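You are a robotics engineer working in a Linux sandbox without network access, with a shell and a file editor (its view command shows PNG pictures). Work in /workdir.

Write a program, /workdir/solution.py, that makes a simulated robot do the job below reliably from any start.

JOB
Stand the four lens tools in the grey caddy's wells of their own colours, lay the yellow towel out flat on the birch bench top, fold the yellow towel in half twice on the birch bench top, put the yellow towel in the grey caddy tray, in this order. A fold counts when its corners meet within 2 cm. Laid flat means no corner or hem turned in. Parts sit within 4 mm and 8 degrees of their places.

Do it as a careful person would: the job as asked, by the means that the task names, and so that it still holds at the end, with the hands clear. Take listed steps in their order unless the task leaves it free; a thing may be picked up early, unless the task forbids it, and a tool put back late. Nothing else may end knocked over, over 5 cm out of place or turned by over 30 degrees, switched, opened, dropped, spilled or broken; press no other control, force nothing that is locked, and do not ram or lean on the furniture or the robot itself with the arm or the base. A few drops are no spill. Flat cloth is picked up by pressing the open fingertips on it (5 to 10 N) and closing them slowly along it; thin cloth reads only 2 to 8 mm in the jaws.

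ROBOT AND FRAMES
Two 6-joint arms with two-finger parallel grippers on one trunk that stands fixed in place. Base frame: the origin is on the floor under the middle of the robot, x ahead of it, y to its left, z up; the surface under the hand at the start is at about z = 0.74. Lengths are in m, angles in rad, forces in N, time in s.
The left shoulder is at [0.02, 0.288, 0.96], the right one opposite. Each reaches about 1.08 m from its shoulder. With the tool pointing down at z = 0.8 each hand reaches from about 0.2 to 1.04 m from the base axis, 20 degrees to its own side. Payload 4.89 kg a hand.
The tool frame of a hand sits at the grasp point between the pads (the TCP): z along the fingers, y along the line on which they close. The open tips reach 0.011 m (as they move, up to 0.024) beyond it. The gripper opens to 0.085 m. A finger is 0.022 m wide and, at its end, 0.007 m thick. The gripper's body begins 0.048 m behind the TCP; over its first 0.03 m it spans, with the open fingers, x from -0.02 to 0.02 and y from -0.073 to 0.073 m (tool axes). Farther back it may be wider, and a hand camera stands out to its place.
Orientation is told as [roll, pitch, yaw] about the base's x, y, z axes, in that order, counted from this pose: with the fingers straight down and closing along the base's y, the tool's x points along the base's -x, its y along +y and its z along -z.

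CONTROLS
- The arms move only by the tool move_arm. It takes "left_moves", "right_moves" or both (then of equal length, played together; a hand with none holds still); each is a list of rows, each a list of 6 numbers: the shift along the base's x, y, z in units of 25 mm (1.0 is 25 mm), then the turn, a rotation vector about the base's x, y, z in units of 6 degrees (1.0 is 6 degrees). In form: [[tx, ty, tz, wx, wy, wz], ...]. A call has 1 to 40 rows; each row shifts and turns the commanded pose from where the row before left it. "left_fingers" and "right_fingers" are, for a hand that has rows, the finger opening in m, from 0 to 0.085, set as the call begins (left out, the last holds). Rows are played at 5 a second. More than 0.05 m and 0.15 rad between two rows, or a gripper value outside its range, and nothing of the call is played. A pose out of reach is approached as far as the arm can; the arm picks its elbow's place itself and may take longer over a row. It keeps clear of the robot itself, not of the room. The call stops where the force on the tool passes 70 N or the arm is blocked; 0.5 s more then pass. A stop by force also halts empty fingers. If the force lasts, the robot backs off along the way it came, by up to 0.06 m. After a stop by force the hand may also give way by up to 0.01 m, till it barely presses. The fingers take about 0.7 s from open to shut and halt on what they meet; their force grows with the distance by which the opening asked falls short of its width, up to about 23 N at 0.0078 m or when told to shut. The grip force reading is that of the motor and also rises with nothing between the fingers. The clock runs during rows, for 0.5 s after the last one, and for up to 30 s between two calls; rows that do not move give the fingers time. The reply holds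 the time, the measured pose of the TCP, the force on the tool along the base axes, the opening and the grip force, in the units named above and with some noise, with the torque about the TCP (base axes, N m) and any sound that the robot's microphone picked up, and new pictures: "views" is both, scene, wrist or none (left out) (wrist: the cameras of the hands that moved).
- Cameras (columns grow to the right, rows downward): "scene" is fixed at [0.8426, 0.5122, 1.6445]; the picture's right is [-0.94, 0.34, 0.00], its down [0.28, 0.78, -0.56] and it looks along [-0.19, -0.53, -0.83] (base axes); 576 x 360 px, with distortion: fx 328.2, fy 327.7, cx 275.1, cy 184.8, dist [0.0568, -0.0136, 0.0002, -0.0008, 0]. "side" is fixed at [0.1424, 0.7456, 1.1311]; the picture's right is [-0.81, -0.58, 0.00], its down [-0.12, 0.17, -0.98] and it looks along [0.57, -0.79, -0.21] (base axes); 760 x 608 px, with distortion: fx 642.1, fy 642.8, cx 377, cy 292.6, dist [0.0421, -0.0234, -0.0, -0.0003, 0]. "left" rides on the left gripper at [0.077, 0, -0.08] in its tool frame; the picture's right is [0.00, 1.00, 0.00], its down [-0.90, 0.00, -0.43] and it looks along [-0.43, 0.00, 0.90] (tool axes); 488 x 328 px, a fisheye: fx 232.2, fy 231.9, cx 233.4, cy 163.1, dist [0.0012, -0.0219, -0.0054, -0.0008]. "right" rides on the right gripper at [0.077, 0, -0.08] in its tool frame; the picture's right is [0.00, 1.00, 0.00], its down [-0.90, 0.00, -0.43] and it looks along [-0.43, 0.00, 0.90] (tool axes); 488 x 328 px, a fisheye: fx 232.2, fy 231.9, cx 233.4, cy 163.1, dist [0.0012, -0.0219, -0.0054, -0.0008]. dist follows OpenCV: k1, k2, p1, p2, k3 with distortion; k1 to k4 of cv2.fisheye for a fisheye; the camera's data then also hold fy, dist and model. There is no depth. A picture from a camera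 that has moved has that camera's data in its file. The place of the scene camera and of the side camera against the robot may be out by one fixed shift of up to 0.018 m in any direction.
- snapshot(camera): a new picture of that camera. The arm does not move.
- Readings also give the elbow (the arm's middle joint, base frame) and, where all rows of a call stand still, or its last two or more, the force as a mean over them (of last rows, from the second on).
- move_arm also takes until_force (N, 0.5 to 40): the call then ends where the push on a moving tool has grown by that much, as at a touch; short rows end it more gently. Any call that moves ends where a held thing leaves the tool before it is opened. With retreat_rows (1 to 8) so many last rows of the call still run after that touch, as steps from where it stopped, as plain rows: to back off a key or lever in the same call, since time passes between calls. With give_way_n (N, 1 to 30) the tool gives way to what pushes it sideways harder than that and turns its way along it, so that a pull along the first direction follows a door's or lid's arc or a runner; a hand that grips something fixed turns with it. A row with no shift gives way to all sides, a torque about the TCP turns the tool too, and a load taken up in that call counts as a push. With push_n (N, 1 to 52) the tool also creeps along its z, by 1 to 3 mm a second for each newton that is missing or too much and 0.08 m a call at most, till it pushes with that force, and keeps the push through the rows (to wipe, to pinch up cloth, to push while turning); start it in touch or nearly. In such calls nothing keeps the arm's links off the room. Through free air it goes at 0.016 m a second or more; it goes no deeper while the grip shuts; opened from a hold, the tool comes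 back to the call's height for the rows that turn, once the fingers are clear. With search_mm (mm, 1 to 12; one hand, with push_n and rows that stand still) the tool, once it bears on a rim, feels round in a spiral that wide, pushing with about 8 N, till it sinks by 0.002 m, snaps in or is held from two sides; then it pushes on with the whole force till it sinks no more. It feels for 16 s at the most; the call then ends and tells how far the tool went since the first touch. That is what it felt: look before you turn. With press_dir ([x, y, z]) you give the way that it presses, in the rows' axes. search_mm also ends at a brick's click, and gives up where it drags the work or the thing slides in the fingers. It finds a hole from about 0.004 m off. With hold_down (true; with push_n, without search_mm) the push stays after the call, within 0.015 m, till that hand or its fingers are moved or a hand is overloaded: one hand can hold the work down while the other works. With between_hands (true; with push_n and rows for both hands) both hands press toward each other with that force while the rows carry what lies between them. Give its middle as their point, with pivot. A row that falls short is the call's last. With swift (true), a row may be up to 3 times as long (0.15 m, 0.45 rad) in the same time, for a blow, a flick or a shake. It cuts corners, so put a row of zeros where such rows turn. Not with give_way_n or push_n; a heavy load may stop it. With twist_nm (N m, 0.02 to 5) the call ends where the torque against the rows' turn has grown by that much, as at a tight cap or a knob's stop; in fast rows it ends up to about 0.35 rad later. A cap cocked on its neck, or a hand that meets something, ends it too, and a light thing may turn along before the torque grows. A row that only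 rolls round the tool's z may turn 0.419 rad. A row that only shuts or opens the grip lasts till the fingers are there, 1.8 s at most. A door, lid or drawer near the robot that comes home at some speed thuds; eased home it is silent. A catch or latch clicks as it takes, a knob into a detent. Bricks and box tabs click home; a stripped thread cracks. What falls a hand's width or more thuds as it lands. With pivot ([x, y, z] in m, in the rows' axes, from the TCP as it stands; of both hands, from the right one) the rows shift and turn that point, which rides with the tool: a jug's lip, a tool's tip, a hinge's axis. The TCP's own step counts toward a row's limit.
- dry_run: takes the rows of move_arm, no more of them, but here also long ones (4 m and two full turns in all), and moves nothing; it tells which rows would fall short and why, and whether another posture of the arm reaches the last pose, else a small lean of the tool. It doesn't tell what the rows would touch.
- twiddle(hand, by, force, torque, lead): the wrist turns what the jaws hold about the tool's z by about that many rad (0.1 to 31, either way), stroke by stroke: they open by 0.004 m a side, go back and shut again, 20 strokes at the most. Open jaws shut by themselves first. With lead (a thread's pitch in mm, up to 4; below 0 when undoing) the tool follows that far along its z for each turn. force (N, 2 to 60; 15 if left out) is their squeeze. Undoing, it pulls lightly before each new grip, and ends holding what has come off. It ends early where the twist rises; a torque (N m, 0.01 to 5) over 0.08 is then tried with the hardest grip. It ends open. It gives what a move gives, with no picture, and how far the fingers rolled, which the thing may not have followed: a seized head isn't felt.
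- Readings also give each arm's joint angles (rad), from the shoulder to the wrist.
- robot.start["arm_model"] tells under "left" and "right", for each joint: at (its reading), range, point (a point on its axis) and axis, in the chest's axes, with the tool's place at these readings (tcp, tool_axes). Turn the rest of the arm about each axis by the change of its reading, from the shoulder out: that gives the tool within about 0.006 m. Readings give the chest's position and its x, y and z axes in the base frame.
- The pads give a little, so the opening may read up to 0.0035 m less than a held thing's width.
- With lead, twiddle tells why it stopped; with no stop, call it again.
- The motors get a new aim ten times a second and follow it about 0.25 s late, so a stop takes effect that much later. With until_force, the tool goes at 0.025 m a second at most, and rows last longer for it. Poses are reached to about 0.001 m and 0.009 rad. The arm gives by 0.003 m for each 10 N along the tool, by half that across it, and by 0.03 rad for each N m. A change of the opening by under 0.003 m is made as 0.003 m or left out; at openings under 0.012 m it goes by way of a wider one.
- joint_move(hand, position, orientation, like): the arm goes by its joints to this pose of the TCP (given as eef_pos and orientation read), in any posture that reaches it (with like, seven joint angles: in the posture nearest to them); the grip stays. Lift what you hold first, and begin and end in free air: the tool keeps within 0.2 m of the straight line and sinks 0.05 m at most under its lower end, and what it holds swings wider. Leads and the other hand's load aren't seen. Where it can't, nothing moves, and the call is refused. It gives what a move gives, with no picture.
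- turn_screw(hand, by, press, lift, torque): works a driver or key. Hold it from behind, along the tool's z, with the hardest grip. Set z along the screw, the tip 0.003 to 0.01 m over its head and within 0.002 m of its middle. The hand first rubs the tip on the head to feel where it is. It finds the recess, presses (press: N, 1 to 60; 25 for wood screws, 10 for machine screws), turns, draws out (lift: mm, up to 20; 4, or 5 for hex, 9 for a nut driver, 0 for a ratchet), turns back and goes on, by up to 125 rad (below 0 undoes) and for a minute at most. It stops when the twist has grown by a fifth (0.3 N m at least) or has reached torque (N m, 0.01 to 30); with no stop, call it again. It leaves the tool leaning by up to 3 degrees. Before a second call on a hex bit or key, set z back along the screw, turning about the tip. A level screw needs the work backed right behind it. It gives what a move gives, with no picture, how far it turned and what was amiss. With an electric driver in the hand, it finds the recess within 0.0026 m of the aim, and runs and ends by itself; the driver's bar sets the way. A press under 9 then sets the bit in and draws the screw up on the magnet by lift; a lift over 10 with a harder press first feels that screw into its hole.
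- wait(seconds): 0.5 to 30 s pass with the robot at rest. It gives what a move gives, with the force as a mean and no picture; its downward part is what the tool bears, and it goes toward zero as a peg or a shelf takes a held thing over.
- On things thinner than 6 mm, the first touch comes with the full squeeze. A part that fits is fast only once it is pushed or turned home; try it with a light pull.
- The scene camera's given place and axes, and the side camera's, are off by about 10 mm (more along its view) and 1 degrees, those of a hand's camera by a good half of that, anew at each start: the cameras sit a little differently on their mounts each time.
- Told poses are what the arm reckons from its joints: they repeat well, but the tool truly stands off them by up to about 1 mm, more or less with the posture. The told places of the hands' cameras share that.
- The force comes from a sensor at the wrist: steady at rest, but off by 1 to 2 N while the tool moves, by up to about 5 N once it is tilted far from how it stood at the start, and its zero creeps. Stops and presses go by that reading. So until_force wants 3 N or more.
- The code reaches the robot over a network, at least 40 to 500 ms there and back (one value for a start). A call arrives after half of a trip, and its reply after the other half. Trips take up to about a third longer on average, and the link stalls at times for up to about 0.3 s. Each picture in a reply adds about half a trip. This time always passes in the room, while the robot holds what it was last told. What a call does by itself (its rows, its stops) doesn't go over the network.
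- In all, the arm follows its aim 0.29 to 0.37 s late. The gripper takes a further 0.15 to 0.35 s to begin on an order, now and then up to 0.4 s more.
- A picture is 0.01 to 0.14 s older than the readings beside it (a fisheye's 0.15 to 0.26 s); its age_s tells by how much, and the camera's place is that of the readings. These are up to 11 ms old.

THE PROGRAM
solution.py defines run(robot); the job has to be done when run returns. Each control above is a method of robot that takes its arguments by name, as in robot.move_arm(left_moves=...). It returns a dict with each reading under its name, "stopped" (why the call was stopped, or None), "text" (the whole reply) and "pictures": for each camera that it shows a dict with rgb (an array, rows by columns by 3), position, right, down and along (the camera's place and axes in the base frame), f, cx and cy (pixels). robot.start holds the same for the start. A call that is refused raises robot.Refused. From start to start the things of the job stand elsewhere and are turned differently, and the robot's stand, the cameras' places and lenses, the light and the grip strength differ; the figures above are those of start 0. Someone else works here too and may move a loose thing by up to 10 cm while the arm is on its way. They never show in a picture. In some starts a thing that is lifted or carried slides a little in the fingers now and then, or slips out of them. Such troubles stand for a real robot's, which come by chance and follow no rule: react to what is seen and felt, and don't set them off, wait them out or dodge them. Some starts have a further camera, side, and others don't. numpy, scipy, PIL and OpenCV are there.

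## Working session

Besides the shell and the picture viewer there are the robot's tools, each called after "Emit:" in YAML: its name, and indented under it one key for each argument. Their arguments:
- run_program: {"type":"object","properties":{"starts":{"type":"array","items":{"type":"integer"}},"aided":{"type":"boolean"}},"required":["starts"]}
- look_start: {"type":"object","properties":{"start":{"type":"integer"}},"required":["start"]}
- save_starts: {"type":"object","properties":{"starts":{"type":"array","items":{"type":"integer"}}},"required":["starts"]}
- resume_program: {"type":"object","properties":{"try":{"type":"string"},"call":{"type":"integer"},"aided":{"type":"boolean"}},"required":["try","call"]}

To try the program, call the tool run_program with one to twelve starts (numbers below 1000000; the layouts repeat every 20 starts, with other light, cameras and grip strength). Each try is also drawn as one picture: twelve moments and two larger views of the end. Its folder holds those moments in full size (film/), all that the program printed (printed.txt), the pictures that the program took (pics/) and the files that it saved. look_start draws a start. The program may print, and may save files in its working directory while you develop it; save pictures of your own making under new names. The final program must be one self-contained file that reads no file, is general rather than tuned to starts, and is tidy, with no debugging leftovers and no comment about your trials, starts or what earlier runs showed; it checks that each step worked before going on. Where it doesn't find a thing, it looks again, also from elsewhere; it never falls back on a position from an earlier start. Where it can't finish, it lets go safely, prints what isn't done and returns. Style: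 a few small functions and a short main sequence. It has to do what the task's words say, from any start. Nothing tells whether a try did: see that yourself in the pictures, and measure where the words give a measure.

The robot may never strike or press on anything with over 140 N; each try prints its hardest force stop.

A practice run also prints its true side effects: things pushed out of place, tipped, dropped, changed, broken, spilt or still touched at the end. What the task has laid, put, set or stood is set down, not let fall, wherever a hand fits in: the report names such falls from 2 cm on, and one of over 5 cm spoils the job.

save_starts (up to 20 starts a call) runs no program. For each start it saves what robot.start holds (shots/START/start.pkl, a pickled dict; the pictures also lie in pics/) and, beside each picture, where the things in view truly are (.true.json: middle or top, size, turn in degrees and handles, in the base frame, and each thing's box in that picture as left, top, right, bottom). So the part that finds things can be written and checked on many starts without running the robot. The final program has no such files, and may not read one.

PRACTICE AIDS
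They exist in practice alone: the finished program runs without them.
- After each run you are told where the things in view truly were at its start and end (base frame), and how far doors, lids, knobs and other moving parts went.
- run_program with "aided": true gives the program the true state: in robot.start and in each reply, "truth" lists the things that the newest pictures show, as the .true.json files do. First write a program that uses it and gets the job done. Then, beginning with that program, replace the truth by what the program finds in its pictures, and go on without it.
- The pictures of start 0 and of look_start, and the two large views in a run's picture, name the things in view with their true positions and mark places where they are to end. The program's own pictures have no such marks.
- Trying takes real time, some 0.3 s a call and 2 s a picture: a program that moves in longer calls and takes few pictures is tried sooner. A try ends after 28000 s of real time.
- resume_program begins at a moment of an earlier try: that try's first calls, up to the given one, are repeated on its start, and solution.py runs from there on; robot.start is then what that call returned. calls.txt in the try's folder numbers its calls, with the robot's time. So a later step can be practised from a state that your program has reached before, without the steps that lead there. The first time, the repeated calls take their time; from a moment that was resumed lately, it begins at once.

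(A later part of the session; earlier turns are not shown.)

```bash
cd /workdir/dev; cat p3_tools.py; cat dbg.py
```

```text
# ---------------------------------------------------------------- caddy

def well_place(caddy, colour):
    """The caddy is (x, y, angle): the middle of its row of wells and the direction toward its tray."""
    return caddy[:2] + TOOLS[colour].well_offset * np.array([-np.sin(caddy[2]), np.cos(caddy[2])])


class Bench:
    """What was last seen on the bench: the caddy, the tools in and out of it, and the free work spot."""

    def __init__(self, caddy):
        self.caddy, self.stowed, self.loose = caddy, set(), {}
        self.spot, self.front = caddy[:2] + [0.055, 0.34], None

    def places(self, but=None):
        return {colour: self.loose.get(colour, well_place(self.caddy, colour)) for colour in TOOLS if colour != but}

    def tray(self):
        angle = np.degrees(self.caddy[2])
        return self.caddy[:2] + TRAY_OFFSET * direction(angle), angle


def see_well(view, colour, xy, span):
    radius = TOOLS[colour].well_radius
    return locate(view, colour, [(1000 * WELL_FLOOR, radius), (1000 * WELL_RIM, radius)], xy, span)


def foot_height(view, colour, xy, expected):
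    """The height of the foot of a tool upright over xy, from where its colour ends; nan if it does not show."""
    top, radius = np.array(TOOLS[colour].profile[TOOLS[colour].coloured - 1]) / 1000
    heights = expected + np.arange(0.036, -0.046, -0.001)
    line = np.array([above(xy + radius * unit(view.place[:2] - xy), height + top) for height in heights])
    steps = np.correlate(sample(view.mask(colour), view.project(line)), np.r_[np.full(25, -1 / 25), np.full(7, 1 / 7)])
    return heights[24 + steps.argmax()] if steps.max() > 0.6 else np.nan


def match_caddy(view):
    """The caddy's pose from at least three coloured patches spaced like its wells."""
    blobs = {colour: view.blobs(colour, 0.018) for colour in TOOLS}
    best, best_score = None, 2.0
    for a, b in itertools.combinations(TOOLS, 2):
        apart = TOOLS[b].well_offset - TOOLS[a].well_offset
        for p, q in itertools.product(blobs[a], blobs[b]):
            if abs(np.linalg.norm(q - p) / abs(apart) - 1) < 0.15:
                along = unit((q - p) / apart)
                caddy = np.r_[p - TOOLS[a].well_offset * along, np.arctan2(-along[0], along[1])]
                misses = [min([np.linalg.norm(xy - well_place(caddy, c)) for xy in blobs[c]] + [1]) for c in TOOLS]
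                score = sum(max(0, 1 - miss / 0.015) for miss in misses)
                if score > best_score:
                    best, best_score = caddy, score
    return best


def find_caddy(rig, *first):
    for xy in (*first, (0.68, -0.25), (0.78, -0.3), (0.6, -0.1), (0.6, -0.45), (0.75, -0.05), (0.5, -0.25)):
        caddy = match_caddy(rig.look("right", leaned("right", above(xy, 0.24), upright())))
        if caddy is not None:
            return caddy
    raise GiveUp("the caddy was not found")


def calibrate(rig, hand, caddy, stations):
    """Fit the hand camera's mount and the caddy's pose to views of the empty wells; tell if they agree."""
    pictures = [rig.look(hand, leaned(hand, above(caddy[:2] + offset, height), upright(yaw))).picture
                for offset, height, yaw in stations]

    def misfit(x):
        views = [View(picture, x[:6]) for picture in pictures]
        errors = [views[i].project(above(well_place(x[6:], colour), 0.016)) - pixel for i, colour, pixel in seen]
        return np.r_[np.ravel(errors), 20 * x[:3], 30 * x[3:6], (1 if hand == "right" else 1000) * (x[6:] - caddy)]

    fit = np.r_[rig.mounts[hand], caddy]
    for span in (0.028, 0.004):
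        seen = []
        for (i, picture), colour in itertools.product(enumerate(pictures), TOOLS):
            view = View(picture, fit[:6])
            xy, share = see_well(view, colour, well_place(fit[6:], colour), span)
            if share > 0.7:
                seen.append((i, colour, view.project(above(xy, 0.016))))
        fit = least_squares(misfit, fit, loss="soft_l1" if span > 0.01 else "cauchy", f_scale=0.5, x_scale=0.01).x
    dbg("calibrated", hand, len(seen), fit, np.median(abs(misfit(fit)[:-9])), abs(misfit(fit)[:-9]).max())  #D
    if len({i for i, _, _ in seen}) < len(stations) or np.median(abs(misfit(fit))) > 0.5:
        return None
    rig.mounts[hand] = fit[:6]
    return fit[6:]


def survey(rig):
    """Find the caddy and calibrate both hand cameras on its wells."""
    for _ in range(4):
        caddy = calibrate(rig, "right", find_caddy(rig), [((0.06, 0), 0.14, 0), ((0, 0.02), 0.16, -70),
                                                          ((0.05, 0), 0.25, 0), ((0, -0.02), 0.16, 80)])
        if caddy is not None:
            park(rig, "right")
            agreed = calibrate(rig, "left", caddy, [((0.04, 0.2), 0.42, 0), ((0.06, 0.14), 0.22, 0),
                                                    ((0.02, 0.1), 0.15, -45), ((0.02, 0.08), 0.16, -100)])
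            park(rig, "left")
            if agreed is not None:
                return Bench(caddy)
    raise GiveUp("the caddy's wells were not seen clearly")


def inspect_caddy(rig, bench):
    """Look again where the caddy stands and which tools are down in their wells."""
    rough = find_caddy(rig, bench.caddy[:2] + [0.06, 0])
    view = rig.look("right", (above(rough[:2] - [0.1, 0], 0.17), turn([0, 1, 0], -38) @ upright()))
    seen = {colour: see_well(view, colour, well_place(rough, colour), 0.02)[0] for colour in TOOLS}
    fit = least_squares(lambda caddy: np.ravel([well_place(caddy, c) - xy for c, xy in seen.items()]), rough,
                        loss="soft_l1", f_scale=0.0005).x
    dbg("inspect", rough - bench.caddy, fit - bench.caddy)  #D
    bench.caddy = fit
    feet = {colour: foot_height(view, colour, well_place(fit, colour), 0.008) for colour in TOOLS}
    dbg("   feet", np.array(list(feet.values())))  #D
    bench.stowed = {colour for colour, foot in feet.items() if -0.005 < foot < WELL_RIM / 2}


def park(rig, hand):
    here, rotation = rig.pose(hand)
    path = [leaned(hand, above(here, TRAVEL), rotation)] if here[2] < TABLE + TRAVEL - 0.01 else []
    rig.move({hand: path + [(above([0.5, 0.48 * SIDE[hand]], 0.27), upright())]})


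# ---------------------------------------------------------------- lens tools

@functools.cache
def hand_points(opening):
    """Points on the fingers, the gripper's body and the camera, in the tool frame."""
    half = opening / 2
    boxes = [((-0.011, 0.011), (half, half + 0.009), (0.0, 0.024)), ((-0.011, 0.011), (half, half + 0.015), (-0.02, 0.0)),
             ((-0.018, 0.018), (half, half + 0.032), (-0.05, -0.02)), ((-0.02, 0.02), (0, 0.068), (-0.078, -0.048)),
             ((-0.055, 0.1), (0, 0.02), (-0.1, -0.072)), ((-0.04, 0.04), (0, 0.045), (-0.12, -0.078))]
    points = np.vstack([list(itertools.product(*[np.linspace(a, b, int((b - a) / 0.008) + 2) for a, b in box]))
                        for box in boxes])
    return np.vstack([points, points * [1, -1, 1]])


def clearance(points, places):
    """The least distance from any of the points to the tools standing at these places."""
    least = 0.1
    for colour, xy in places.items():
        profile = np.array(TOOLS[colour].profile) / 1000 + [WELL_FLOOR, 0]
        heights = points[:, 2] - TABLE
        aside = np.linalg.norm(points[:, :2] - xy, axis=1) - np.interp(heights, *profile.T)
        least = min(least, np.hypot(np.maximum(aside, 0), np.maximum(heights - profile[-1, 0], 0)).min())
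    return least


def free_yaw(position, opening, others, liked):
    """The turn of the hand, near the one liked, that keeps it clear of the other tools on its way down."""
    points = hand_points(opening)
    return max(range(-105, 121, 15), key=lambda yaw: min(
        clearance(points @ upright(yaw).T + position, others), 0.012) - 0.00002 * abs(yaw - liked))


def see_tool(view, colour, xy, span):
    tool = TOOLS[colour]
    return locate(view, colour, tool.profile, xy, span, tool.profile[:tool.coloured])


def spot_tool(view, colour, caddy):
    """The best sighting of a tool anywhere but at its well: (place, share of its outline seen)."""
    well = view.hit(view.project(above(well_place(caddy, colour), 0.016)), 0.035)[0]
    sightings = [see_tool(view, colour, xy, 0.022) for xy in view.blobs(colour, 0.035) if np.linalg.norm(xy - well) > 0.02]
    sightings = [s for s in sightings if np.linalg.norm(s[0] - well_place(caddy, colour)) > 0.025]
    return max(sightings, key=lambda s: s[1], default=(None, 0))


def find_tools(rig, bench):
    """Look round the caddy for the tools that are not in it."""
    best = {colour: (None, 0.15) for colour in TOOLS if colour not in bench.stowed}
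    for i, offset in enumerate(((-0.1, -0.08), (-0.1, 0.12), (-0.1, 0.3), (-0.08, -0.2), (0.08, -0.05), (0.08, 0.2))):
        view = rig.look("right", leaned("right", above(bench.caddy[:2] + offset, 0.2), upright()))
        best = {colour: max(best[colour], spot_tool(view, colour, bench.caddy), key=lambda s: s[1]) for colour in best}
        if i > 0 and all(share > 0.4 for _, share in best.values()):
            break
    dbg("tools", best)  #D
    bench.loose = {colour: xy for colour, (xy, _) in sorted(best.items(), key=lambda item: item[1][1] < 0.4) if xy is not None}


def anything_moved(view, bench):
    sightings = {colour: spot_tool(view, colour, bench.caddy) for colour in bench.loose}
    return any(share > 0.4 and np.linalg.norm(xy - bench.loose[c]) > 0.015 for c, (xy, share) in sightings.items())


def release_tool(rig, colour):
    rig.grip(["right"], TOOLS[colour].grip_width + 0.014)
    position, rotation = rig.pose("right")
    rig.move({"right": [(above(position, max(TRAVEL, position[2] - TABLE)), rotation)]})


def pick_tool(rig, bench, colour):
    """Take the tool from above; tell whether it is in the hand."""
    tool, xy = TOOLS[colour], bench.loose.pop(colour)
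    opening = tool.grip_width + 0.016
    rotation = upright(free_yaw(above(xy, tool.grip_height), opening, bench.places(colour), 0))
    view = rig.look("right", (above(xy, TRAVEL - 0.015), rotation), fingers=opening)
    xy, share = see_tool(view, colour, xy, 0.012)
    dbg("pick", colour, yaw_of(rotation), xy, share, anything_moved(view, bench))  #D
    if share < 0.17 or anything_moved(view, bench):
        return False
    rig.move({"right": [(above(xy, TRAVEL - 0.02), rotation)]})
    if rig.move({"right": [(above(xy, tool.grip_height), rotation)]}, step=0.005, until_force=6):
        rig.grip(["right"], 0.0)
        if 0.65 * tool.grip_width < rig.width("right") < tool.grip_width + 0.006:
            return True
    release_tool(rig, colour)
    return False


def carry_tool(rig, colour, goal, yaw, others):
    """Carry the tool over the others, with room for it to slide in the fingers; return the view from there."""
    tool, (here, rotation) = TOOLS[colour], rig.pose("right")
    rings = [(r / 1000 * np.cos(a), r / 1000 * np.sin(a), tool.grip_height - z / 1000 + slide)
             for z, r in tool.profile for a in np.arange(0, 6.28, 0.4) for slide in (0, 0.015, 0.03)]
    points = np.vstack([hand_points(tool.grip_width), rings])
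    for height in tool.grip_height + np.arange(0.062, 0.16, 0.012):
        if all(clearance(points @ upright(angle).T + above(xy, height), others) > 0.006
               for *xy, angle in np.linspace([*here[:2], yaw_of(rotation)], [*goal, yaw], 25)):
            break
    dbg("carry", colour, yaw, height - tool.grip_height)  #D
    rig.move({"right": [(above(here, height), rotation)]}, step=0.03)
    return rig.look("right", (above(goal, height), upright(yaw)), step=0.03)


def touch_down(rig, colour, xy):
    """Lower the held tool over xy until it touches; return the height of its foot."""
    here, rotation = rig.pose("right")
    rotation, grip_height = upright(yaw_of(rotation)), TOOLS[colour].grip_height
    rig.move({"right": [(above(place, here[2] - TABLE + 0.004), rotation) for place in (here, xy)]}, step=0.02)
    rig.move({"right": [(above(xy, grip_height - 0.003), rotation)]}, step=0.0045, until_force=4, views="wrist")
    expected = rig.pose("right")[0][2] - TABLE - grip_height
    seen = foot_height(rig.view("right"), colour, xy, expected)
    dbg("   touch", expected, seen)  #D
    return np.fmin(seen, expected)


def lower_into(rig, colour, well):
    """Lower the held tool into its well, feeling round for the opening where its foot meets the rim."""
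    axes = rig.pose("right")[1][:2, :2]
    lattice = [0.0016 * np.array([i + j / 2, 0.87 * j]) for i in range(-4, 5) for j in range(-2, 3)]
    for offset in sorted(lattice, key=lambda o: o[0] ** 2 + 2 * o[1] ** 2)[:23]:
        if not rig.holding("right"):
            return False
        if touch_down(rig, colour, well + axes @ offset) < WELL_RIM / 2:
            return True
    return False


def place_tool(rig, bench, colour):
    """Stand the held tool in its well, or else back where it was; tell whether it is in the well."""
    (origin, rotation), well = rig.pose("right"), well_place(bench.caddy, colour)
    tool, others = TOOLS[colour], bench.places(colour)
    yaw = free_yaw(above(well, tool.grip_height + WELL_FLOOR), tool.grip_width + 0.014, others, yaw_of(rotation))
    xy, share = see_well(carry_tool(rig, colour, well + 0.035 * direction(yaw), yaw, others), colour, well, 0.012)
    dbg("   well", xy - well, share)  #D
    if share > 0.7 and lower_into(rig, colour, xy):
        bench.stowed.add(colour)
    elif rig.holding("right"):
        carry_tool(rig, colour, origin[:2], yaw_of(rotation), others)
        touch_down(rig, colour, origin[:2])
    release_tool(rig, colour)
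    return colour in bench.stowed


def see_lying(view, colour, xy):
    """The middle of a tool lying near xy and the direction from its foot to its top, or None."""
    tool = TOOLS[colour]
    length, radius = tool.profile[tool.coloured - 1][0] / 1000, tool.grip_width / 2
    count, labels = cv2.connectedComponents(colour_mask(view.rgb, colour))
    patches = [view.hit(np.argwhere(labels == label)[:, ::-1], radius) for label in range(1, count)]
    patch = max(patches, key=lambda p: (np.linalg.norm(p - xy, axis=1) < 0.04).sum(), default=np.zeros((1, 2)))
    centre, size, angle = cv2.minAreaRect(patch.astype(np.float32))
    if max(size) < 0.8 * length or max(size) < 1.3 * min(size):
        return None

    def contrast(yaw):
        top = centre + np.outer(max(size) / 2 + np.linspace(0.003, 0.013, 6), direction(yaw))
        left, on, right = (sample(view.rgb, view.project(above(top + k * (radius + 0.006) * direction(yaw + 90), radius))) for k in (1, 0, -1))
        return min(abs(on - left).sum(), abs(on - right).sum())

    along = angle + 90 * (size[1] > size[0])
    return np.array(centre), max((along, along + 180), key=contrast)


def set_upright(rig, bench, colour, splay):
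    """Lean the hand so that the tool in it is upright, and stand that on a free place before the caddy."""
    points, others, angle = hand_points(0.06), bench.places(colour), bench.tray()[1]
    places = [bench.caddy[:2] - 0.08 * direction(angle) + aside * direction(angle + 90) for aside in np.arange(-0.18, 0.13, 0.03)]
    xy, yaw = max(itertools.product(places, (-90, 90)), key=lambda option: min(
        clearance(points @ splayed(option[1], splay).T + above(option[0], 0.045), others), 0.03))
    here, rotation = rig.pose("right")
    rig.move({"right": [(above(here, 0.22), r) for r in (rotation, upright(yaw_of(rotation)), upright())]
              + [tip_pose(xy, height, splayed(yaw, splay)) for height in (0.2, 0.07)]}, step=0.025)
    rig.move({"right": [tip_pose(xy, 0, splayed(yaw, splay))]}, step=0.004, until_force=3)


def stand_up(rig, bench, colour, tries):
    """If the tool lies on its side, take it with the hand leaning toward its top and stand it up; tell whether it lay."""
    lying = see_lying(rig.look("right", aim("right", bench.loose[colour], 0.28), fingers=0.085), colour, bench.loose[colour])
    dbg("lying", colour, lying)  #D
    if lying is None:
        return False
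    (xy, along), opening = lying, TOOLS[colour].grip_width + 0.014
    ways = [(yaw, splay) for yaw, splay in ((wrap(along + 180, 20), 30), (wrap(along, 20), -45)) if -130 < yaw < 170]
    yaw, splay = ways[(tries - 1) // 2 % len(ways)]
    rig.move({"right": [tip_pose(xy, height, splayed(yaw, splay)) for height in (0.2, 0.06)]}, fingers=opening)
    rig.move({"right": [tip_pose(xy, -0.004, splayed(yaw, splay))]}, step=0.005, until_force=5)
    rig.shift(["right"], [0, 0, 0.003])
    rig.grip(["right"], 0.0)
    if rig.holding("right"):
        set_upright(rig, bench, colour, splay - np.copysign(90, splay))
    release_tool(rig, colour)
    return True


def require_tools(bench):
    if missing := [tool.name for colour, tool in TOOLS.items() if colour not in bench.stowed]:
        raise GiveUp("not in its well: " + ", ".join(missing))


def stow_tools(rig, bench):
    """Stand each tool in its well, looking again after every mishap."""
    failures, colour = collections.Counter(), None
    for _ in range(14):
        find_tools(rig, bench)
        if colour in bench.loose and stand_up(rig, bench, colour, failures[colour]):
            failures[colour] += 1
            continue
        for colour in sorted(bench.loose, key=lambda colour: failures[colour]):
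            if not (pick_tool(rig, bench, colour) and place_tool(rig, bench, colour)):
                failures[colour] += 1
                break
        inspect_caddy(rig, bench)
        if len(bench.stowed) == len(TOOLS):
            break
    require_tools(bench)


import pickle as _pickle, time as _time, traceback as _tb
_LOG = []
_F = open("dbg.txt", "w")
def dbg(*a):
    print(*[np.round(x, 4).tolist() if isinstance(x, (np.ndarray, np.floating)) else x for x in a], file=_F, flush=True)
def truth(st, name):
    return next((t for t in st.get("truth") or [] if t["name"] == name), None)
def keep(tag, **kw):
    if "plans" in kw: kw["plans"] = {h: p._asdict() for h, p in kw["plans"].items()}
    _LOG.append(dict(tag=tag, **kw))
class _Spy:
    def __init__(s, robot):
        _Spy.it = s; s._r = robot; s.start = robot.start; s.Refused = robot.Refused; s.n = 0; s.t0 = _time.time(); s.truth = {}
        s._see(robot.start)
    def _see(s, st):
        for t in st.get("truth") or []: s.truth[t["name"]] = t
    def __getattr__(s, name):
        def call(**kw):
            s.n += 1
            names = {f.name for f in _tb.extract_stack()}
            added = name == "move_arm" and kw.get("views", "none") == "none" and bool(names & WATCH)
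            if added: kw["views"] = "wrist"
            st = getattr(s._r, name)(**kw); s._see(st)
            if "t" in st:
                hs = [h for h in SIDE if h + "_moves" in kw]
                opts = {k: (round(v, 4) if isinstance(v, float) else v) for k, v in kw.items() if not k.endswith("_moves") and v != "none"}
                extra = [l[:110] for l in st["text"].split("\n") if not l.startswith(("left_", "right_", "chest", "t:")) and "allow a turn" not in l]
                dbg("#%d t=%.1f r=%.0f" % (s.n, st["t"], _time.time() - s.t0), len(kw.get(hs[0] + "_moves")) if hs else name, *["%s %s %s F%s w%.4f/%.0f" % (h[0].upper(), st[h + "_eef_pos"], np.degrees(st[h + "_orientation"]).round().astype(int).tolist(), st[h + "_ft_force"], st[h + "_gripper_width"], st[h + "_gripper_force"]) for h in hs], opts, *extra)
            if st.get("pictures"):
                _LOG.append(dict(tag="pic", n=s.n, st=st))
                t = truth(st, "yellow towel")
                if t and getattr(s, "last", None) != t["own_corners"]:
                    s.last = t["own_corners"]; dbg("      towel", t["own_corners"], t["top_z"], t["lies_open"])
            return dict(st, pictures={}) if added else st
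        return call
_run = run
def run(robot):
    try:
        _run(_Spy(robot))
    except Exception:
        dbg(_tb.format_exc()); raise
    finally:
        _pickle.dump(_LOG, open("log.pkl", "wb"))
```

```bash
cd /workdir/dev; cat tv.py; python3 tv.py | tail -70; cat ts.py; ls ../runs | tail -14
```

```text
import sys; sys.argv=['x']
exec(open('packs.py').read().split("if __name__")[0])
rows=[];prev=None
for s,e,v,c,g in packs('049,050,053,054,055',[2,3]):
    if e['stage']==3 and prev==2:
        sd,gp=measure(e['outline']); o=e['outline']
        rows.append((g,s,(1000*sd).round().astype(int).tolist(),round(1000*(sd[0]-sd[1])),round(1000*(sd[0]+sd[2]-sd[1]-sd[3])),round(1000*np.ptp(o[:,1])),(1000*gp).round().astype(int).tolist(),round(roughness(v,o),3)))
    prev=e['stage']
for r in sorted(rows): print(*r)
6 192 [154, 161, 152, 156] -7 -11 158 [1, 2, 1, 2] 0.025
6 194 [152, 159, 157, 157] -7 -7 159 [4, 1, 2, 3] 0.019
7 135 [161, 158, 162, 158] 3 7 163 [4, 4, 1, 4] 0.018
7 174 [156, 158, 152, 160] -2 -10 159 [4, 3, 1, 4] 0.032
7 178 [159, 158, 158, 159] 1 0 162 [4, 6, 1, 5] 0.015
7 194 [154, 158, 144, 158] -4 -18 155 [3, 2, 1, 3] 0.057
8 111 [161, 157, 160, 159] 4 4 162 [3, 3, 2, 4] 0.015
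8 127 [156, 156, 155, 161] -1 -7 161 [4, 2, 0, 7] 0.023
8 143 [159, 156, 152, 160] 3 -5 162 [4, 1, 2, 6] 0.03
8 191 [157, 158, 154, 157] 0 -4 161 [3, 3, 1, 3] 0.021
8 197 [156, 156, 160, 162] 0 -2 168 [4, 2, 1, 9] 0.019
9 190 [161, 160, 159, 163] 1 -2 165 [3, 6, 1, 8] 0.017
9 191 [158, 159, 152, 154] -1 -4 161 [2, 3, 0, 3] 0.022
9 196 [156, 158, 151, 160] -2 -11 158 [3, 3, 1, 3] 0.026
9 200 [155, 159, 151, 157] -4 -10 161 [1, 2, 1, 2] 0.026
10 147 [160, 154, 157, 161] 6 2 164 [3, 1, 0, 7] 0.018
10 177 [146, 157, 154, 156] -11 -13 156 [2, 1, 2, 3] 0.043
10 197 [152, 159, 151, 157] -6 -12 158 [3, 2, 1, 3] 0.028
10 200 [153, 156, 140, 158] -3 -21 157 [3, 2, 3, 2] 0.05
11 142 [155, 156, 151, 162] -2 -13 162 [7, 1, 1, 9] 0.036
12 112 [153, 162, 152, 160] -9 -17 160 [3, 2, 0, 5] 0.023
12 128 [155, 157, 150, 159] -2 -11 159 [3, 1, 1, 6] 0.024
12 171 [159, 157, 161, 157] 2 6 164 [2, 1, 2, 4] 0.014
12 172 [158, 156, 161, 158] 1 4 165 [3, 2, 3, 3] 0.013
12 173 [160, 157, 160, 157] 2 6 167 [2, 3, 2, 3] 0.011
12 176 [161, 157, 155, 157] 4 1 162 [5, 1, 1, 4] 0.021
13 114 [157, 158, 147, 160] -1 -15 161 [5, 1, 2, 5] 0.055
13 133 [157, 158, 154, 156] -1 -3 162 [2, 1, 1, 4] 0.015
13 134 [155, 157, 154, 160] -2 -7 164 [5, 1, 2, 8] 0.047
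14 116 [158, 156, 157, 157] 2 2 164 [8, 1, 2, 7] 0.019
14 140 [156, 157, 144, 157] -1 -13 160 [4, 1, 3, 4] 0.064
14 145 [160, 157, 156, 158] 3 2 170 [3, 1, 1, 6] 0.02
15 141 [156, 159, 152, 156] -3 -7 160 [4, 1, 1, 5] 0.063
16 125 [158, 157, 160, 159] 1 3 166 [5, 1, 1, 7] 0.016
16 131 [161, 160, 154, 158] 1 -3 162 [4, 2, 2, 5] 0.024
16 146 [157, 155, 156, 159] 2 -2 160 [8, 1, 0, 6] 0.018
16 198 [158, 156, 160, 161] 2 2 167 [4, 0, 1, 9] 0.02
17 190 [157, 157, 151, 157] 0 -6 166 [8, 1, 3, 5] 0.041
18 175 [159, 154, 161, 162] 5 4 163 [4, 3, 2, 5] 0.021
18 196 [161, 153, 154, 160] 8 2 162 [6, 2, 1, 2] 0.03
19 150 [161, 157, 152, 155] 5 2 161 [4, 2, 2, 4] 0.04
21 199 [159, 152, 159, 160] 8 7 175 [5, 1, 2, 4] 0.016
22 167 [164, 154, 158, 159] 10 10 166 [5, 3, 1, 3] 0.014
23 113 [162, 153, 161, 160] 9 10 165 [6, 2, 1, 6] 0.017
23 126 [160, 155, 168, 163] 5 9 170 [6, 1, 1, 10] 0.03
24 179 [161, 152, 160, 162] 9 7 166 [4, 3, 1, 5] 0.014
26 132 [166, 155, 156, 159] 11 7 168 [7, 4, 2, 2] 0.023
27 195 [160, 149, 158, 164] 11 6 164 [7, 1, 4, 3] 0.015
28 144 [155, 159, 153, 159] -4 -11 165 [9, 2, 1, 7] 0.058
28 170 [169, 151, 156, 158] 18 15 168 [7, 5, 2, 5] 0.016
29 201 [168, 160, 146, 157] 9 -2 166 [2, 9, 1, 3] 0.037
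35 199 [167, 157, 157, 157] 10 10 171 [6, 12, 1, 9] 0.019
39 188 [170, 157, 155, 164] 13 4 182 [10, 7, 1, 4] 0.022
41 162 [170, 159, 137, 157] 11 -9 169 [6, 8, 2, 3] 0.053
56 157 [179, 157, 152, 156] 21 17 191 [10, 11, 5, 5] 0.037
import sys; A=sys.argv; sys.argv=['x']
exec(open('rounds.py').read().split("def panels")[0])
for r in A[1].split(','):
  for run in sorted(glob.glob('../runs/%s_start*'%r),key=lambda r:int(r.split('start')[-1])):
    try: L=pickle.load(open(run+'/log.pkl','rb'))
    except Exception: continue
    prev=None; first=None
    for e in L:
        if e['tag']=='pic':
            t=next((t for t in e['st'].get('truth') or [] if t['name']=='teal t-shirt'),None)
            if t:
                c=np.array(t['own_corners']); m=np.array(t.get('middle') or t.get('top'))
                if first is None: first=m
                if prev is not None and (abs(c-prev[0]).max()>0.025 or abs(m-prev[1]).max()>0.005): print(r,run.split('start')[-1],'#%d-%d'%(prev[2],e['n']),'corner',abs(c-prev[0]).max().round(3),'middle',(m-first).round(3))
                prev=(c,m,e['n'])
054_start188
054_start189
055_start190
055_start191
055_start192
055_start193
055_start194
055_start195
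055_start196
055_start197
055_start198
055_start199
055_start200
055_start201
```

```bash
cd /workdir/dev; python3 - <<'E'
import pickle
L=pickle.load(open('../runs/055_start194/log.pkl','rb'))
for e in L:
    if e['tag']=='pic':
        t=next((t for t in e['st'].get('truth') or [] if t['name']=='teal t-shirt'),None)
        if t: print(t); break
E
cat de.py | head -30; cat rounds.py | head -30
```

```text
{'name': 'teal t-shirt', 'centre': [0.792, 0.413, 0.784], 'corners': [[0.702, 0.484, 0.743], [0.727, 0.265, 0.747], [0.876, 0.312, 0.742], [0.855, 0.488, 0.801]], 'top_z': 0.884, 'own_corners': [[0.698, 0.405, 0.743], [0.802, 0.431, 0.742], [0.711, 0.284, 0.752], [0.723, 0.472, 0.741]], 'lies_open': 0.12, 'neck': [0.902, 0.381, 0.745]}
import sys; A=sys.argv; sys.argv=['x']
exec(open('rounds.py').read().split("def panels")[0])
ims=[];lab=[]
for r in A[1].split(','):
  for run in sorted(glob.glob('../runs/%s_start*'%r),key=lambda r:int(r.split('start')[-1])):
    try: L=pickle.load(open(run+'/log.pkl','rb'))
    except Exception: continue
    m=[e for e in L if e['tag']=='mounts']
    if not m: continue
    m=m[0]; last=None; R=[]
    for e in L:
        if e['tag']=='pic' and 'left' in e['st']['pictures']: last=e
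        if e['tag']=='round': R.append([e['outline'],last,0])
        if e['tag']=='plan' and R: R[-1][2]+=1+10*len(e['plans'])
    for (o,p,k),(o2,p2,_) in zip(R,R[1:]):
        if k==1 and cover(o)>0.96 and cover(o2)>0.96 and towel(p['st']):
            q,g=quadrangle(o),measure(o)[1]; g2=measure(o2)[1]
            c=np.array(towel(p['st'])['own_corners']); c2=np.array(towel(p2['st'])['own_corners'])
            for i in range(4):
                if g[i]>0.0095:
                    j=np.linalg.norm(c[:,:2]-q[i],axis=1).argmin()
                    d,d2=np.linalg.norm(c[j,:2]-q[i]),np.linalg.norm(c2[j,:2]-quadrangle(o2)[i])
                    t='%s %s g%d>%d d%d>%d z%d>%d'%(run.split('start')[-1],['FL','FR','NR','NL'][i],1000*g[i],1000*g2[i],1000*d,1000*d2,round(1000*(c[j,2]-.74)),round(1000*(c2[j,2]-.74)))
                    print(t)
                    if g2[i]>0.0105:
                        pair=[]
                        for pp,cc in ((p,c),(p2,c2)):
                            im,f=topdown(View(pp['st']['pictures']['left'],m['mounts']['left']),q[i]+0.025*unit(middle(o)-q[i]),0.045,0.0005); cv2.circle(im,f(cc[j]),2,(0,0,255),1); pair.append(im)
                        ims.append(np.hstack(pair)); lab.append(t)
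mont(ims,'/tmp/a.png',5,1.0,lab)
import sys,pickle,glob; sys.path.insert(0,'..')
from mont import *
dbg=print; keep=lambda *a,**k:None
exec(''.join(open(f).read() for f in 'p1_core.py p2_rig.py p3_tools.py p4_cloth.py'.split()))
def topdown(v,c,half=0.26,res=0.002,z=0.003):
    a=np.arange(half,-half,-res); X,Y=np.meshgrid(c[0]+a,c[1]+a,indexing='ij')
    im=sample(np.ascontiguousarray(v.picture['rgb'][...,::-1]),v.project(np.dstack([X,Y,np.full(X.shape,TABLE+z)]))).copy()
    f=lambda p:(int(round((c[1]+half-p[1])/res)),int(round((c[0]+half-p[0])/res)))
    return im,f
def towel(st): return next((t for t in st.get('truth') or [] if t['name']=='yellow towel'),None)
def panels(run,half=0.23,res=0.002):
    L=pickle.load(open(run+'/log.pkl','rb')); out=[]; lab=[]; last=None
    m=[e for e in L if e['tag']=='mounts'][0]
    for e in L:
        if e['tag']=='pic' and 'left' in e['st']['pictures']: last=e
        if e['tag']=='plan':
            v=View(last['st']['pictures']['left'],m['mounts']['left']); o=e['outline']
            im,f=topdown(v,(o.max(0)+o.min(0))/2,half,res)
            t=towel(last['st'])
            if t:
                for k,p in enumerate(t['own_corners']): cv2.circle(im,f(p),3,(0,0,255),1)
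            for h,p in e['plans'].items():
                d=(p['rotation']@[0,p['opening']/2,0])[:2]; cv2.line(im,f(p['xy']-d),f(p['xy']+d),(255,0,0) if h=='left' else (0,140,0),2)
            out.append(im); lab.append('%s #%d %.2f/%.2f'%(run.split('start')[-1],last['n'],cover(o),t['lies_open'] if t else 0))
    return out,lab
if __name__=='__main__':
    runs=sorted(glob.glob('../runs/%s_start*'%sys.argv[1]),key=lambda r:int(r.split('start')[-1].split('_')[0]))
    if len(sys.argv)>2: runs=[r for r in runs if r.split('start')[-1] in sys.argv[2].split(',')]
    P=[panels(r) for r in runs]; P=[p for p in P if p[0]]; n=min(int(sys.argv[4]) if len(sys.argv)>4 else 10,max(len(p[0]) for p in P)); ims=[];labs=[]
    for o,l in P:
```

```bash
cd /workdir/dev; sed -i "s/t.get('middle') or t.get('top')/t['centre']/" ts.py; timeout 500 python3 ts.py 053,054,055 | head -50
```

```text
055 194 #235-250 corner 0.067 middle [-0.012 -0.022 -0.009]
```

```bash
cd /workdir/runs/055_start194; grep -n -A45 '^#235 ' dbg.txt | cut -c1-230 | head -60; python3 - <<'E'
import pickle
L=pickle.load(open('log.pkl','rb'))
for e in L:
    if e['tag']=='pic' and e['n'] in range(225,256):
        t=next((t for t in e['st'].get('truth') or [] if t['name']=='teal t-shirt'),None)
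        if t: print(e['n'],t['centre'],t['corners'],t['top_z'])
E
```

```text
362:#235 t=536.0 r=2375 13 L [0.7304, 0.2511, 0.8141] [2, 0, 63] F[-0.2, 0.2, 0.8] w0.0560/0 R [0.6396, -0.0146, 0.8141] [2, 0, -8] F[0.4, -0.8, -0.1] w0.0563/0 {'views': 'wrist', 'left_fingers': 0.056, 'right_fingers': 0.056}
363-   edge [0.004, -0.001] 0.7757812567655756
364-   edge [0.0, -0.001] 0.49244332234256916
365-#236 t=538.6 r=2393 5 L [0.734, 0.2508, 0.7708] [2, 0, 63] F[0.0, 0.3, 0.2] w0.0560/0 R [0.639, -0.0164, 0.771] [2, 0, -8] F[-0.1, -0.6, 0.3] w0.0563/0 {'until_force': 12}
366-#237 t=540.8 r=2433 7 L [0.7348, 0.2503, 0.7612] [1, 0, 63] F[-0.1, 0.0, 6.0] w0.0563/1 R [0.6391, -0.0161, 0.7607] [2, 0, -8] F[-1.3, -0.9, 8.8] w0.0568/1 {'push_n': 7, 'press_dir': [0, 0, -1]}
367-#238 t=544.5 r=2556 3 L [0.735, 0.2508, 0.7654] [2, 0, 63] F[1.1, -0.2, 6.6] w0.0035/39 R [0.6393, -0.0161, 0.766] [2, 0, -8] F[1.7, 1.3, 5.9] w0.0041/38 {'push_n': 7, 'press_dir': [0, 0, -1], 'left_fingers': 0.0, 'right_finge
368-#239 t=545.6 r=2589 2 L [0.7341, 0.2509, 0.7736] [2, 0, 63] F[0.1, 0.2, 0.0] w0.0035/39 R [0.6392, -0.0159, 0.7741] [2, 0, -8] F[0.3, 0.0, -0.6] w0.0041/39 {}
369-PINCH 0 left o0.056 w0.0035/39 right o0.056 w0.0041/39
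370-#240 t=547.4 r=2660 4 L [0.7428, 0.2302, 0.9243] [0, 0, 72] F[0.7, 0.5, -0.7] w0.0035/39 R [0.6962, -0.0378, 0.9242] [0, 0, 1] F[0.5, -0.1, -0.6] w0.0041/39 {}
371-#241 t=549.1 r=2745 5 L [0.7231, 0.2119, 1.1134] [0, 0, 82] F[-0.3, 0.0, -0.3] w0.0035/39 R [0.7224, -0.0608, 1.1144] [0, 0, 11] F[0.4, -0.1, -0.8] w0.0041/38 {}
372-#242 t=551.5 r=2790 15 L [0.7226, 0.246, 1.1139] [0, 0, 82] F[-0.1, -1.3, -0.3] w0.0035/39 R [0.7229, -0.0954, 1.1148] [0, 0, 11] F[0.5, 1.8, 0.3] w0.0041/38 {'until_force': 3} stopped in row 9 (left hand): the force on the to
373-   way -1 run-up [0.23, 0.0] half 0.1674
374-#243 t=553.9 r=2816 8 L [0.9714, 0.2431, 1.0972] [-26, -3, 83] F[-0.2, -0.7, 0.3] w0.0035/39 R [0.9683, -0.092, 1.0968] [-8, -35, 14] F[0.7, 1.2, -0.3] w0.0041/39 {}
375-#244 t=555.0 r=2824 2 L [0.9745, 0.2427, 1.0373] [-21, -3, 83] F[0.0, -0.5, 0.5] w0.0035/38 R [0.9701, -0.0917, 1.0373] [-7, -33, 13] F[1.2, 0.8, 0.0] w0.0041/39 {}
376-#245 t=558.1 r=2857 12 L [0.7131, 0.2423, 0.7943] [0, 0, 82] F[0.2, -0.3, 0.4] w0.0035/39 R [0.7135, -0.0914, 0.794] [0, 0, 11] F[0.5, 0.8, 0.2] w0.0041/39 {}
377-#246 t=559.5 r=2912 3 L [0.6733, 0.2433, 0.7688] [0, 0, 82] F[1.3, -1.5, 3.1] w0.0035/39 R [0.6729, -0.0923, 0.7685] [0, 0, 11] F[1.4, 1.7, 1.8] w0.0041/38 {}
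378-#247 t=561.3 r=2959 2 L [0.6828, 0.2537, 0.7677] [0, 0, 82] F[-0.3, -0.4, 0.7] w0.0600/0 R [0.6825, -0.1027, 0.7678] [0, 0, 11] F[0.2, 0.1, 0.0] w0.0609/0 {'left_fingers': 0.06, 'right_fingers': 0.06}
379-#248 t=562.6 r=2991 3 L [0.6828, 0.2538, 0.9001] [0, 0, 82] F[-0.6, 0.0, 0.3] w0.0600/0 R [0.6827, -0.1026, 0.9001] [0, 0, 11] F[0.1, -0.6, -0.4] w0.0609/0 {}
380-#249 t=566.0 r=2999 13 L [0.7397, 0.075, 1.1692] [0, 3, 0] F[-0.3, -0.2, 0.0] w0.0853/0 R [0.6017, -0.3052, 1.0196] [0, 0, 0] F[0.4, 0.0, -0.6] w0.0853/0 {'views': 'wrist', 'left_fingers': 0.085, 'right_fingers': 0.085}
381-      towel [[0.683, -0.129, 0.753], [0.659, 0.098, 0.743], [0.663, 0.249, 0.755], [0.782, 0.024, 0.742]] 0.773 0.32
382-   clings left 0.0
383-   clings right 0.0
384-ROUND cover 0.30 False [0.206, 0.1279, 0.3973, 0.1601] [0.0094, 0.0361, 0.0275, 0.0054] [0.0488, 0.3451] {'forced': 1}
385-#250 t=569.1 r=3006 11 L [0.7543, 0.0144, 0.8144] [-2, 0, -36] F[0.1, 0.3, 0.9] w0.0560/0 R [0.6438, -0.1066, 0.8145] [2, 0, 7] F[-0.1, -0.2, -0.1] w0.0563/0 {'views': 'wrist', 'left_fingers': 0.056, 'right_fingers': 0.056}
386-   edge [0.001, -0.001] 0.7970634791486029
387-   edge [-0.001, -0.001] 0.45379689595813666
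388-#251 t=571.6 r=3015 5 L [0.7552, 0.0138, 0.7704] [-2, 0, -36] F[0.2, 0.0, 0.6] w0.0560/0 R [0.643, -0.1083, 0.7704] [2, 0, 7] F[0.3, -0.9, 0.2] w0.0563/0 {'until_force': 12}
389-#252 t=573.8 r=3028 7 L [0.7553, 0.0138, 0.76] [-2, 0, -36] F[-1.8, 1.4, 8.0] w0.0568/2 R [0.6427, -0.1082, 0.7609] [2, 0, 7] F[0.1, -0.1, 5.8] w0.0568/1 {'push_n': 7, 'press_dir': [0, 0, -1]}
390-#253 t=579.9 r=3090 3 L [0.7561, 0.0135, 0.7652] [-2, 0, -37] F[0.8, 0.9, 7.3] w0.0043/10 R [0.644, -0.1078, 0.7671] [2, 0, 7] F[-1.0, -0.5, 8.1] w0.0067/24 {'push_n': 7, 'press_dir': [0, 0, -1], 'left_fingers': 0.0, 'right_fi
391-#254 t=581.7 r=3104 2 L [0.7553, 0.0134, 0.7735] [-2, 0, -37] F[-0.2, -0.2, 0.1] w0.0032/5 R [0.6436, -0.1073, 0.7776] [2, 0, 7] F[0.6, 1.1, 4.4] w0.0032/39 {}
392-PINCH 0 left o0.056 w0.0032/5 right o0.056 w0.0032/39
393-#255 t=583.3 r=3117 4 L [0.7541, 0.0711, 0.9241] [0, 0, -15] F[-0.1, -0.3, 0.3] w0.0029/4 R [0.6968, -0.0731, 0.9214] [0, 0, 29] F[0.4, 0.0, -0.3] w0.0032/39 {}
394-#256 t=585.0 r=3131 5 L [0.7225, 0.1223, 1.1134] [0, 0, 6] F[-0.2, 0.2, -0.4] w0.0029/4 R [0.7234, -0.0317, 1.1136] [0, 0, 50] F[0.1, 0.0, -0.7] w0.0032/39 {}
395-#257 t=586.6 r=3141 27 L [0.7225, 0.1359, 1.1132] [0, 0, 6] F[-0.2, -1.1, -0.1] w0.0029/4 R [0.7229, -0.0453, 1.1139] [0, 0, 50] F[0.5, 0.8, -0.5] w0.0032/39 {'until_force': 3} stopped in row 5 (right hand): the force on the t
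396-   way -1 run-up [0.23, 0.0] half 0.0876
397-#258 t=589.0 r=3157 8 L [0.9698, 0.133, 1.0978] [-4, -33, 8] F[0.0, 0.6, -0.1] w0.0029/4 R [0.9664, -0.0425, 1.0986] [-35, -25, 58] F[1.0, 0.6, -0.8] w0.0032/39 {}
398-#259 t=590.1 r=3164 2 L [0.9719, 0.133, 1.0371] [-3, -27, 7] F[0.2, 0.7, 0.4] w0.0029/4 R [0.9685, -0.0418, 1.0403] [-29, -22, 56] F[1.3, 0.1, -0.5] w0.0032/39 {}
399-#260 t=593.4 r=3185 13 L [0.6679, 0.1327, 0.7937] [0, 0, 6] F[0.3, -0.1, 0.2] w0.0029/4 R [0.6687, -0.0423, 0.7939] [0, 0, 50] F[0.2, 0.0, -0.2] w0.0032/39 {}
400-#261 t=594.8 r=3192 3 L [0.6276, 0.1328, 0.7686] [0, 0, 6] F[0.6, -1.3, 1.5] w0.0029/5 R [0.6304, -0.0415, 0.7762] [0, 0, 50] F[4.3, 0.4, 15.8] w0.0032/39 {}
401-#262 t=596.6 r=3200 2 L [0.6373, 0.1432, 0.7681] [0, 0, 7] F[-0.2, -0.4, 0.6] w0.0600/0 R [0.6378, -0.0527, 0.7687] [0, 0, 50] F[-0.1, 0.0, -0.5] w0.0600/0 {'left_fingers': 0.06, 'right_fingers': 0.06}
402-#263 t=598.0 r=3205 3 L [0.6375, 0.1433, 0.8999] [0, 0, 7] F[-0.4, 0.2, -0.3] w0.0600/0 R [0.6376, -0.0525, 0.8995] [0, 0, 50] F[0.2, -0.6, -0.4] w0.0600/0 {}
403-#264 t=600.5 r=3212 9 L [0.7181, 0.0449, 1.1684] [0, 0, 0] F[-0.3, -0.1, 0.1] w0.0853/0 R [0.6027, -0.3347, 1.0204] [0, 0, 0] F[0.3, -0.1, -0.2] w0.0847/0 {'views': 'wrist', 'left_fingers': 0.085, 'right_fingers': 0.085}
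404-      towel [[0.591, -0.029, 0.771], [0.802, 0.012, 0.745], [0.86, 0.169, 0.741], [0.651, 0.14, 0.745]] 0.772 0.56
405-   clings left 0.0
406-   clings right 0.0
407-ROUND cover 0.56 False [0.2321, 0.2574, 0.2198, 0.2351] [0.0192, 0.0202, 0.0055, 0.0023] [0.0488, 0.3451] {'forced': 1}
235 [0.792, 0.412, 0.784] [[0.702, 0.484, 0.743], [0.721, 0.268, 0.751], [0.901, 0.341, 0.75], [0.855, 0.488, 0.801]] 0.884
250 [0.78, 0.391, 0.775] [[0.648, 0.249, 0.752], [0.802, 0.238, 0.747], [0.897, 0.41, 0.763], [0.719, 0.497, 0.775]] 0.858
```

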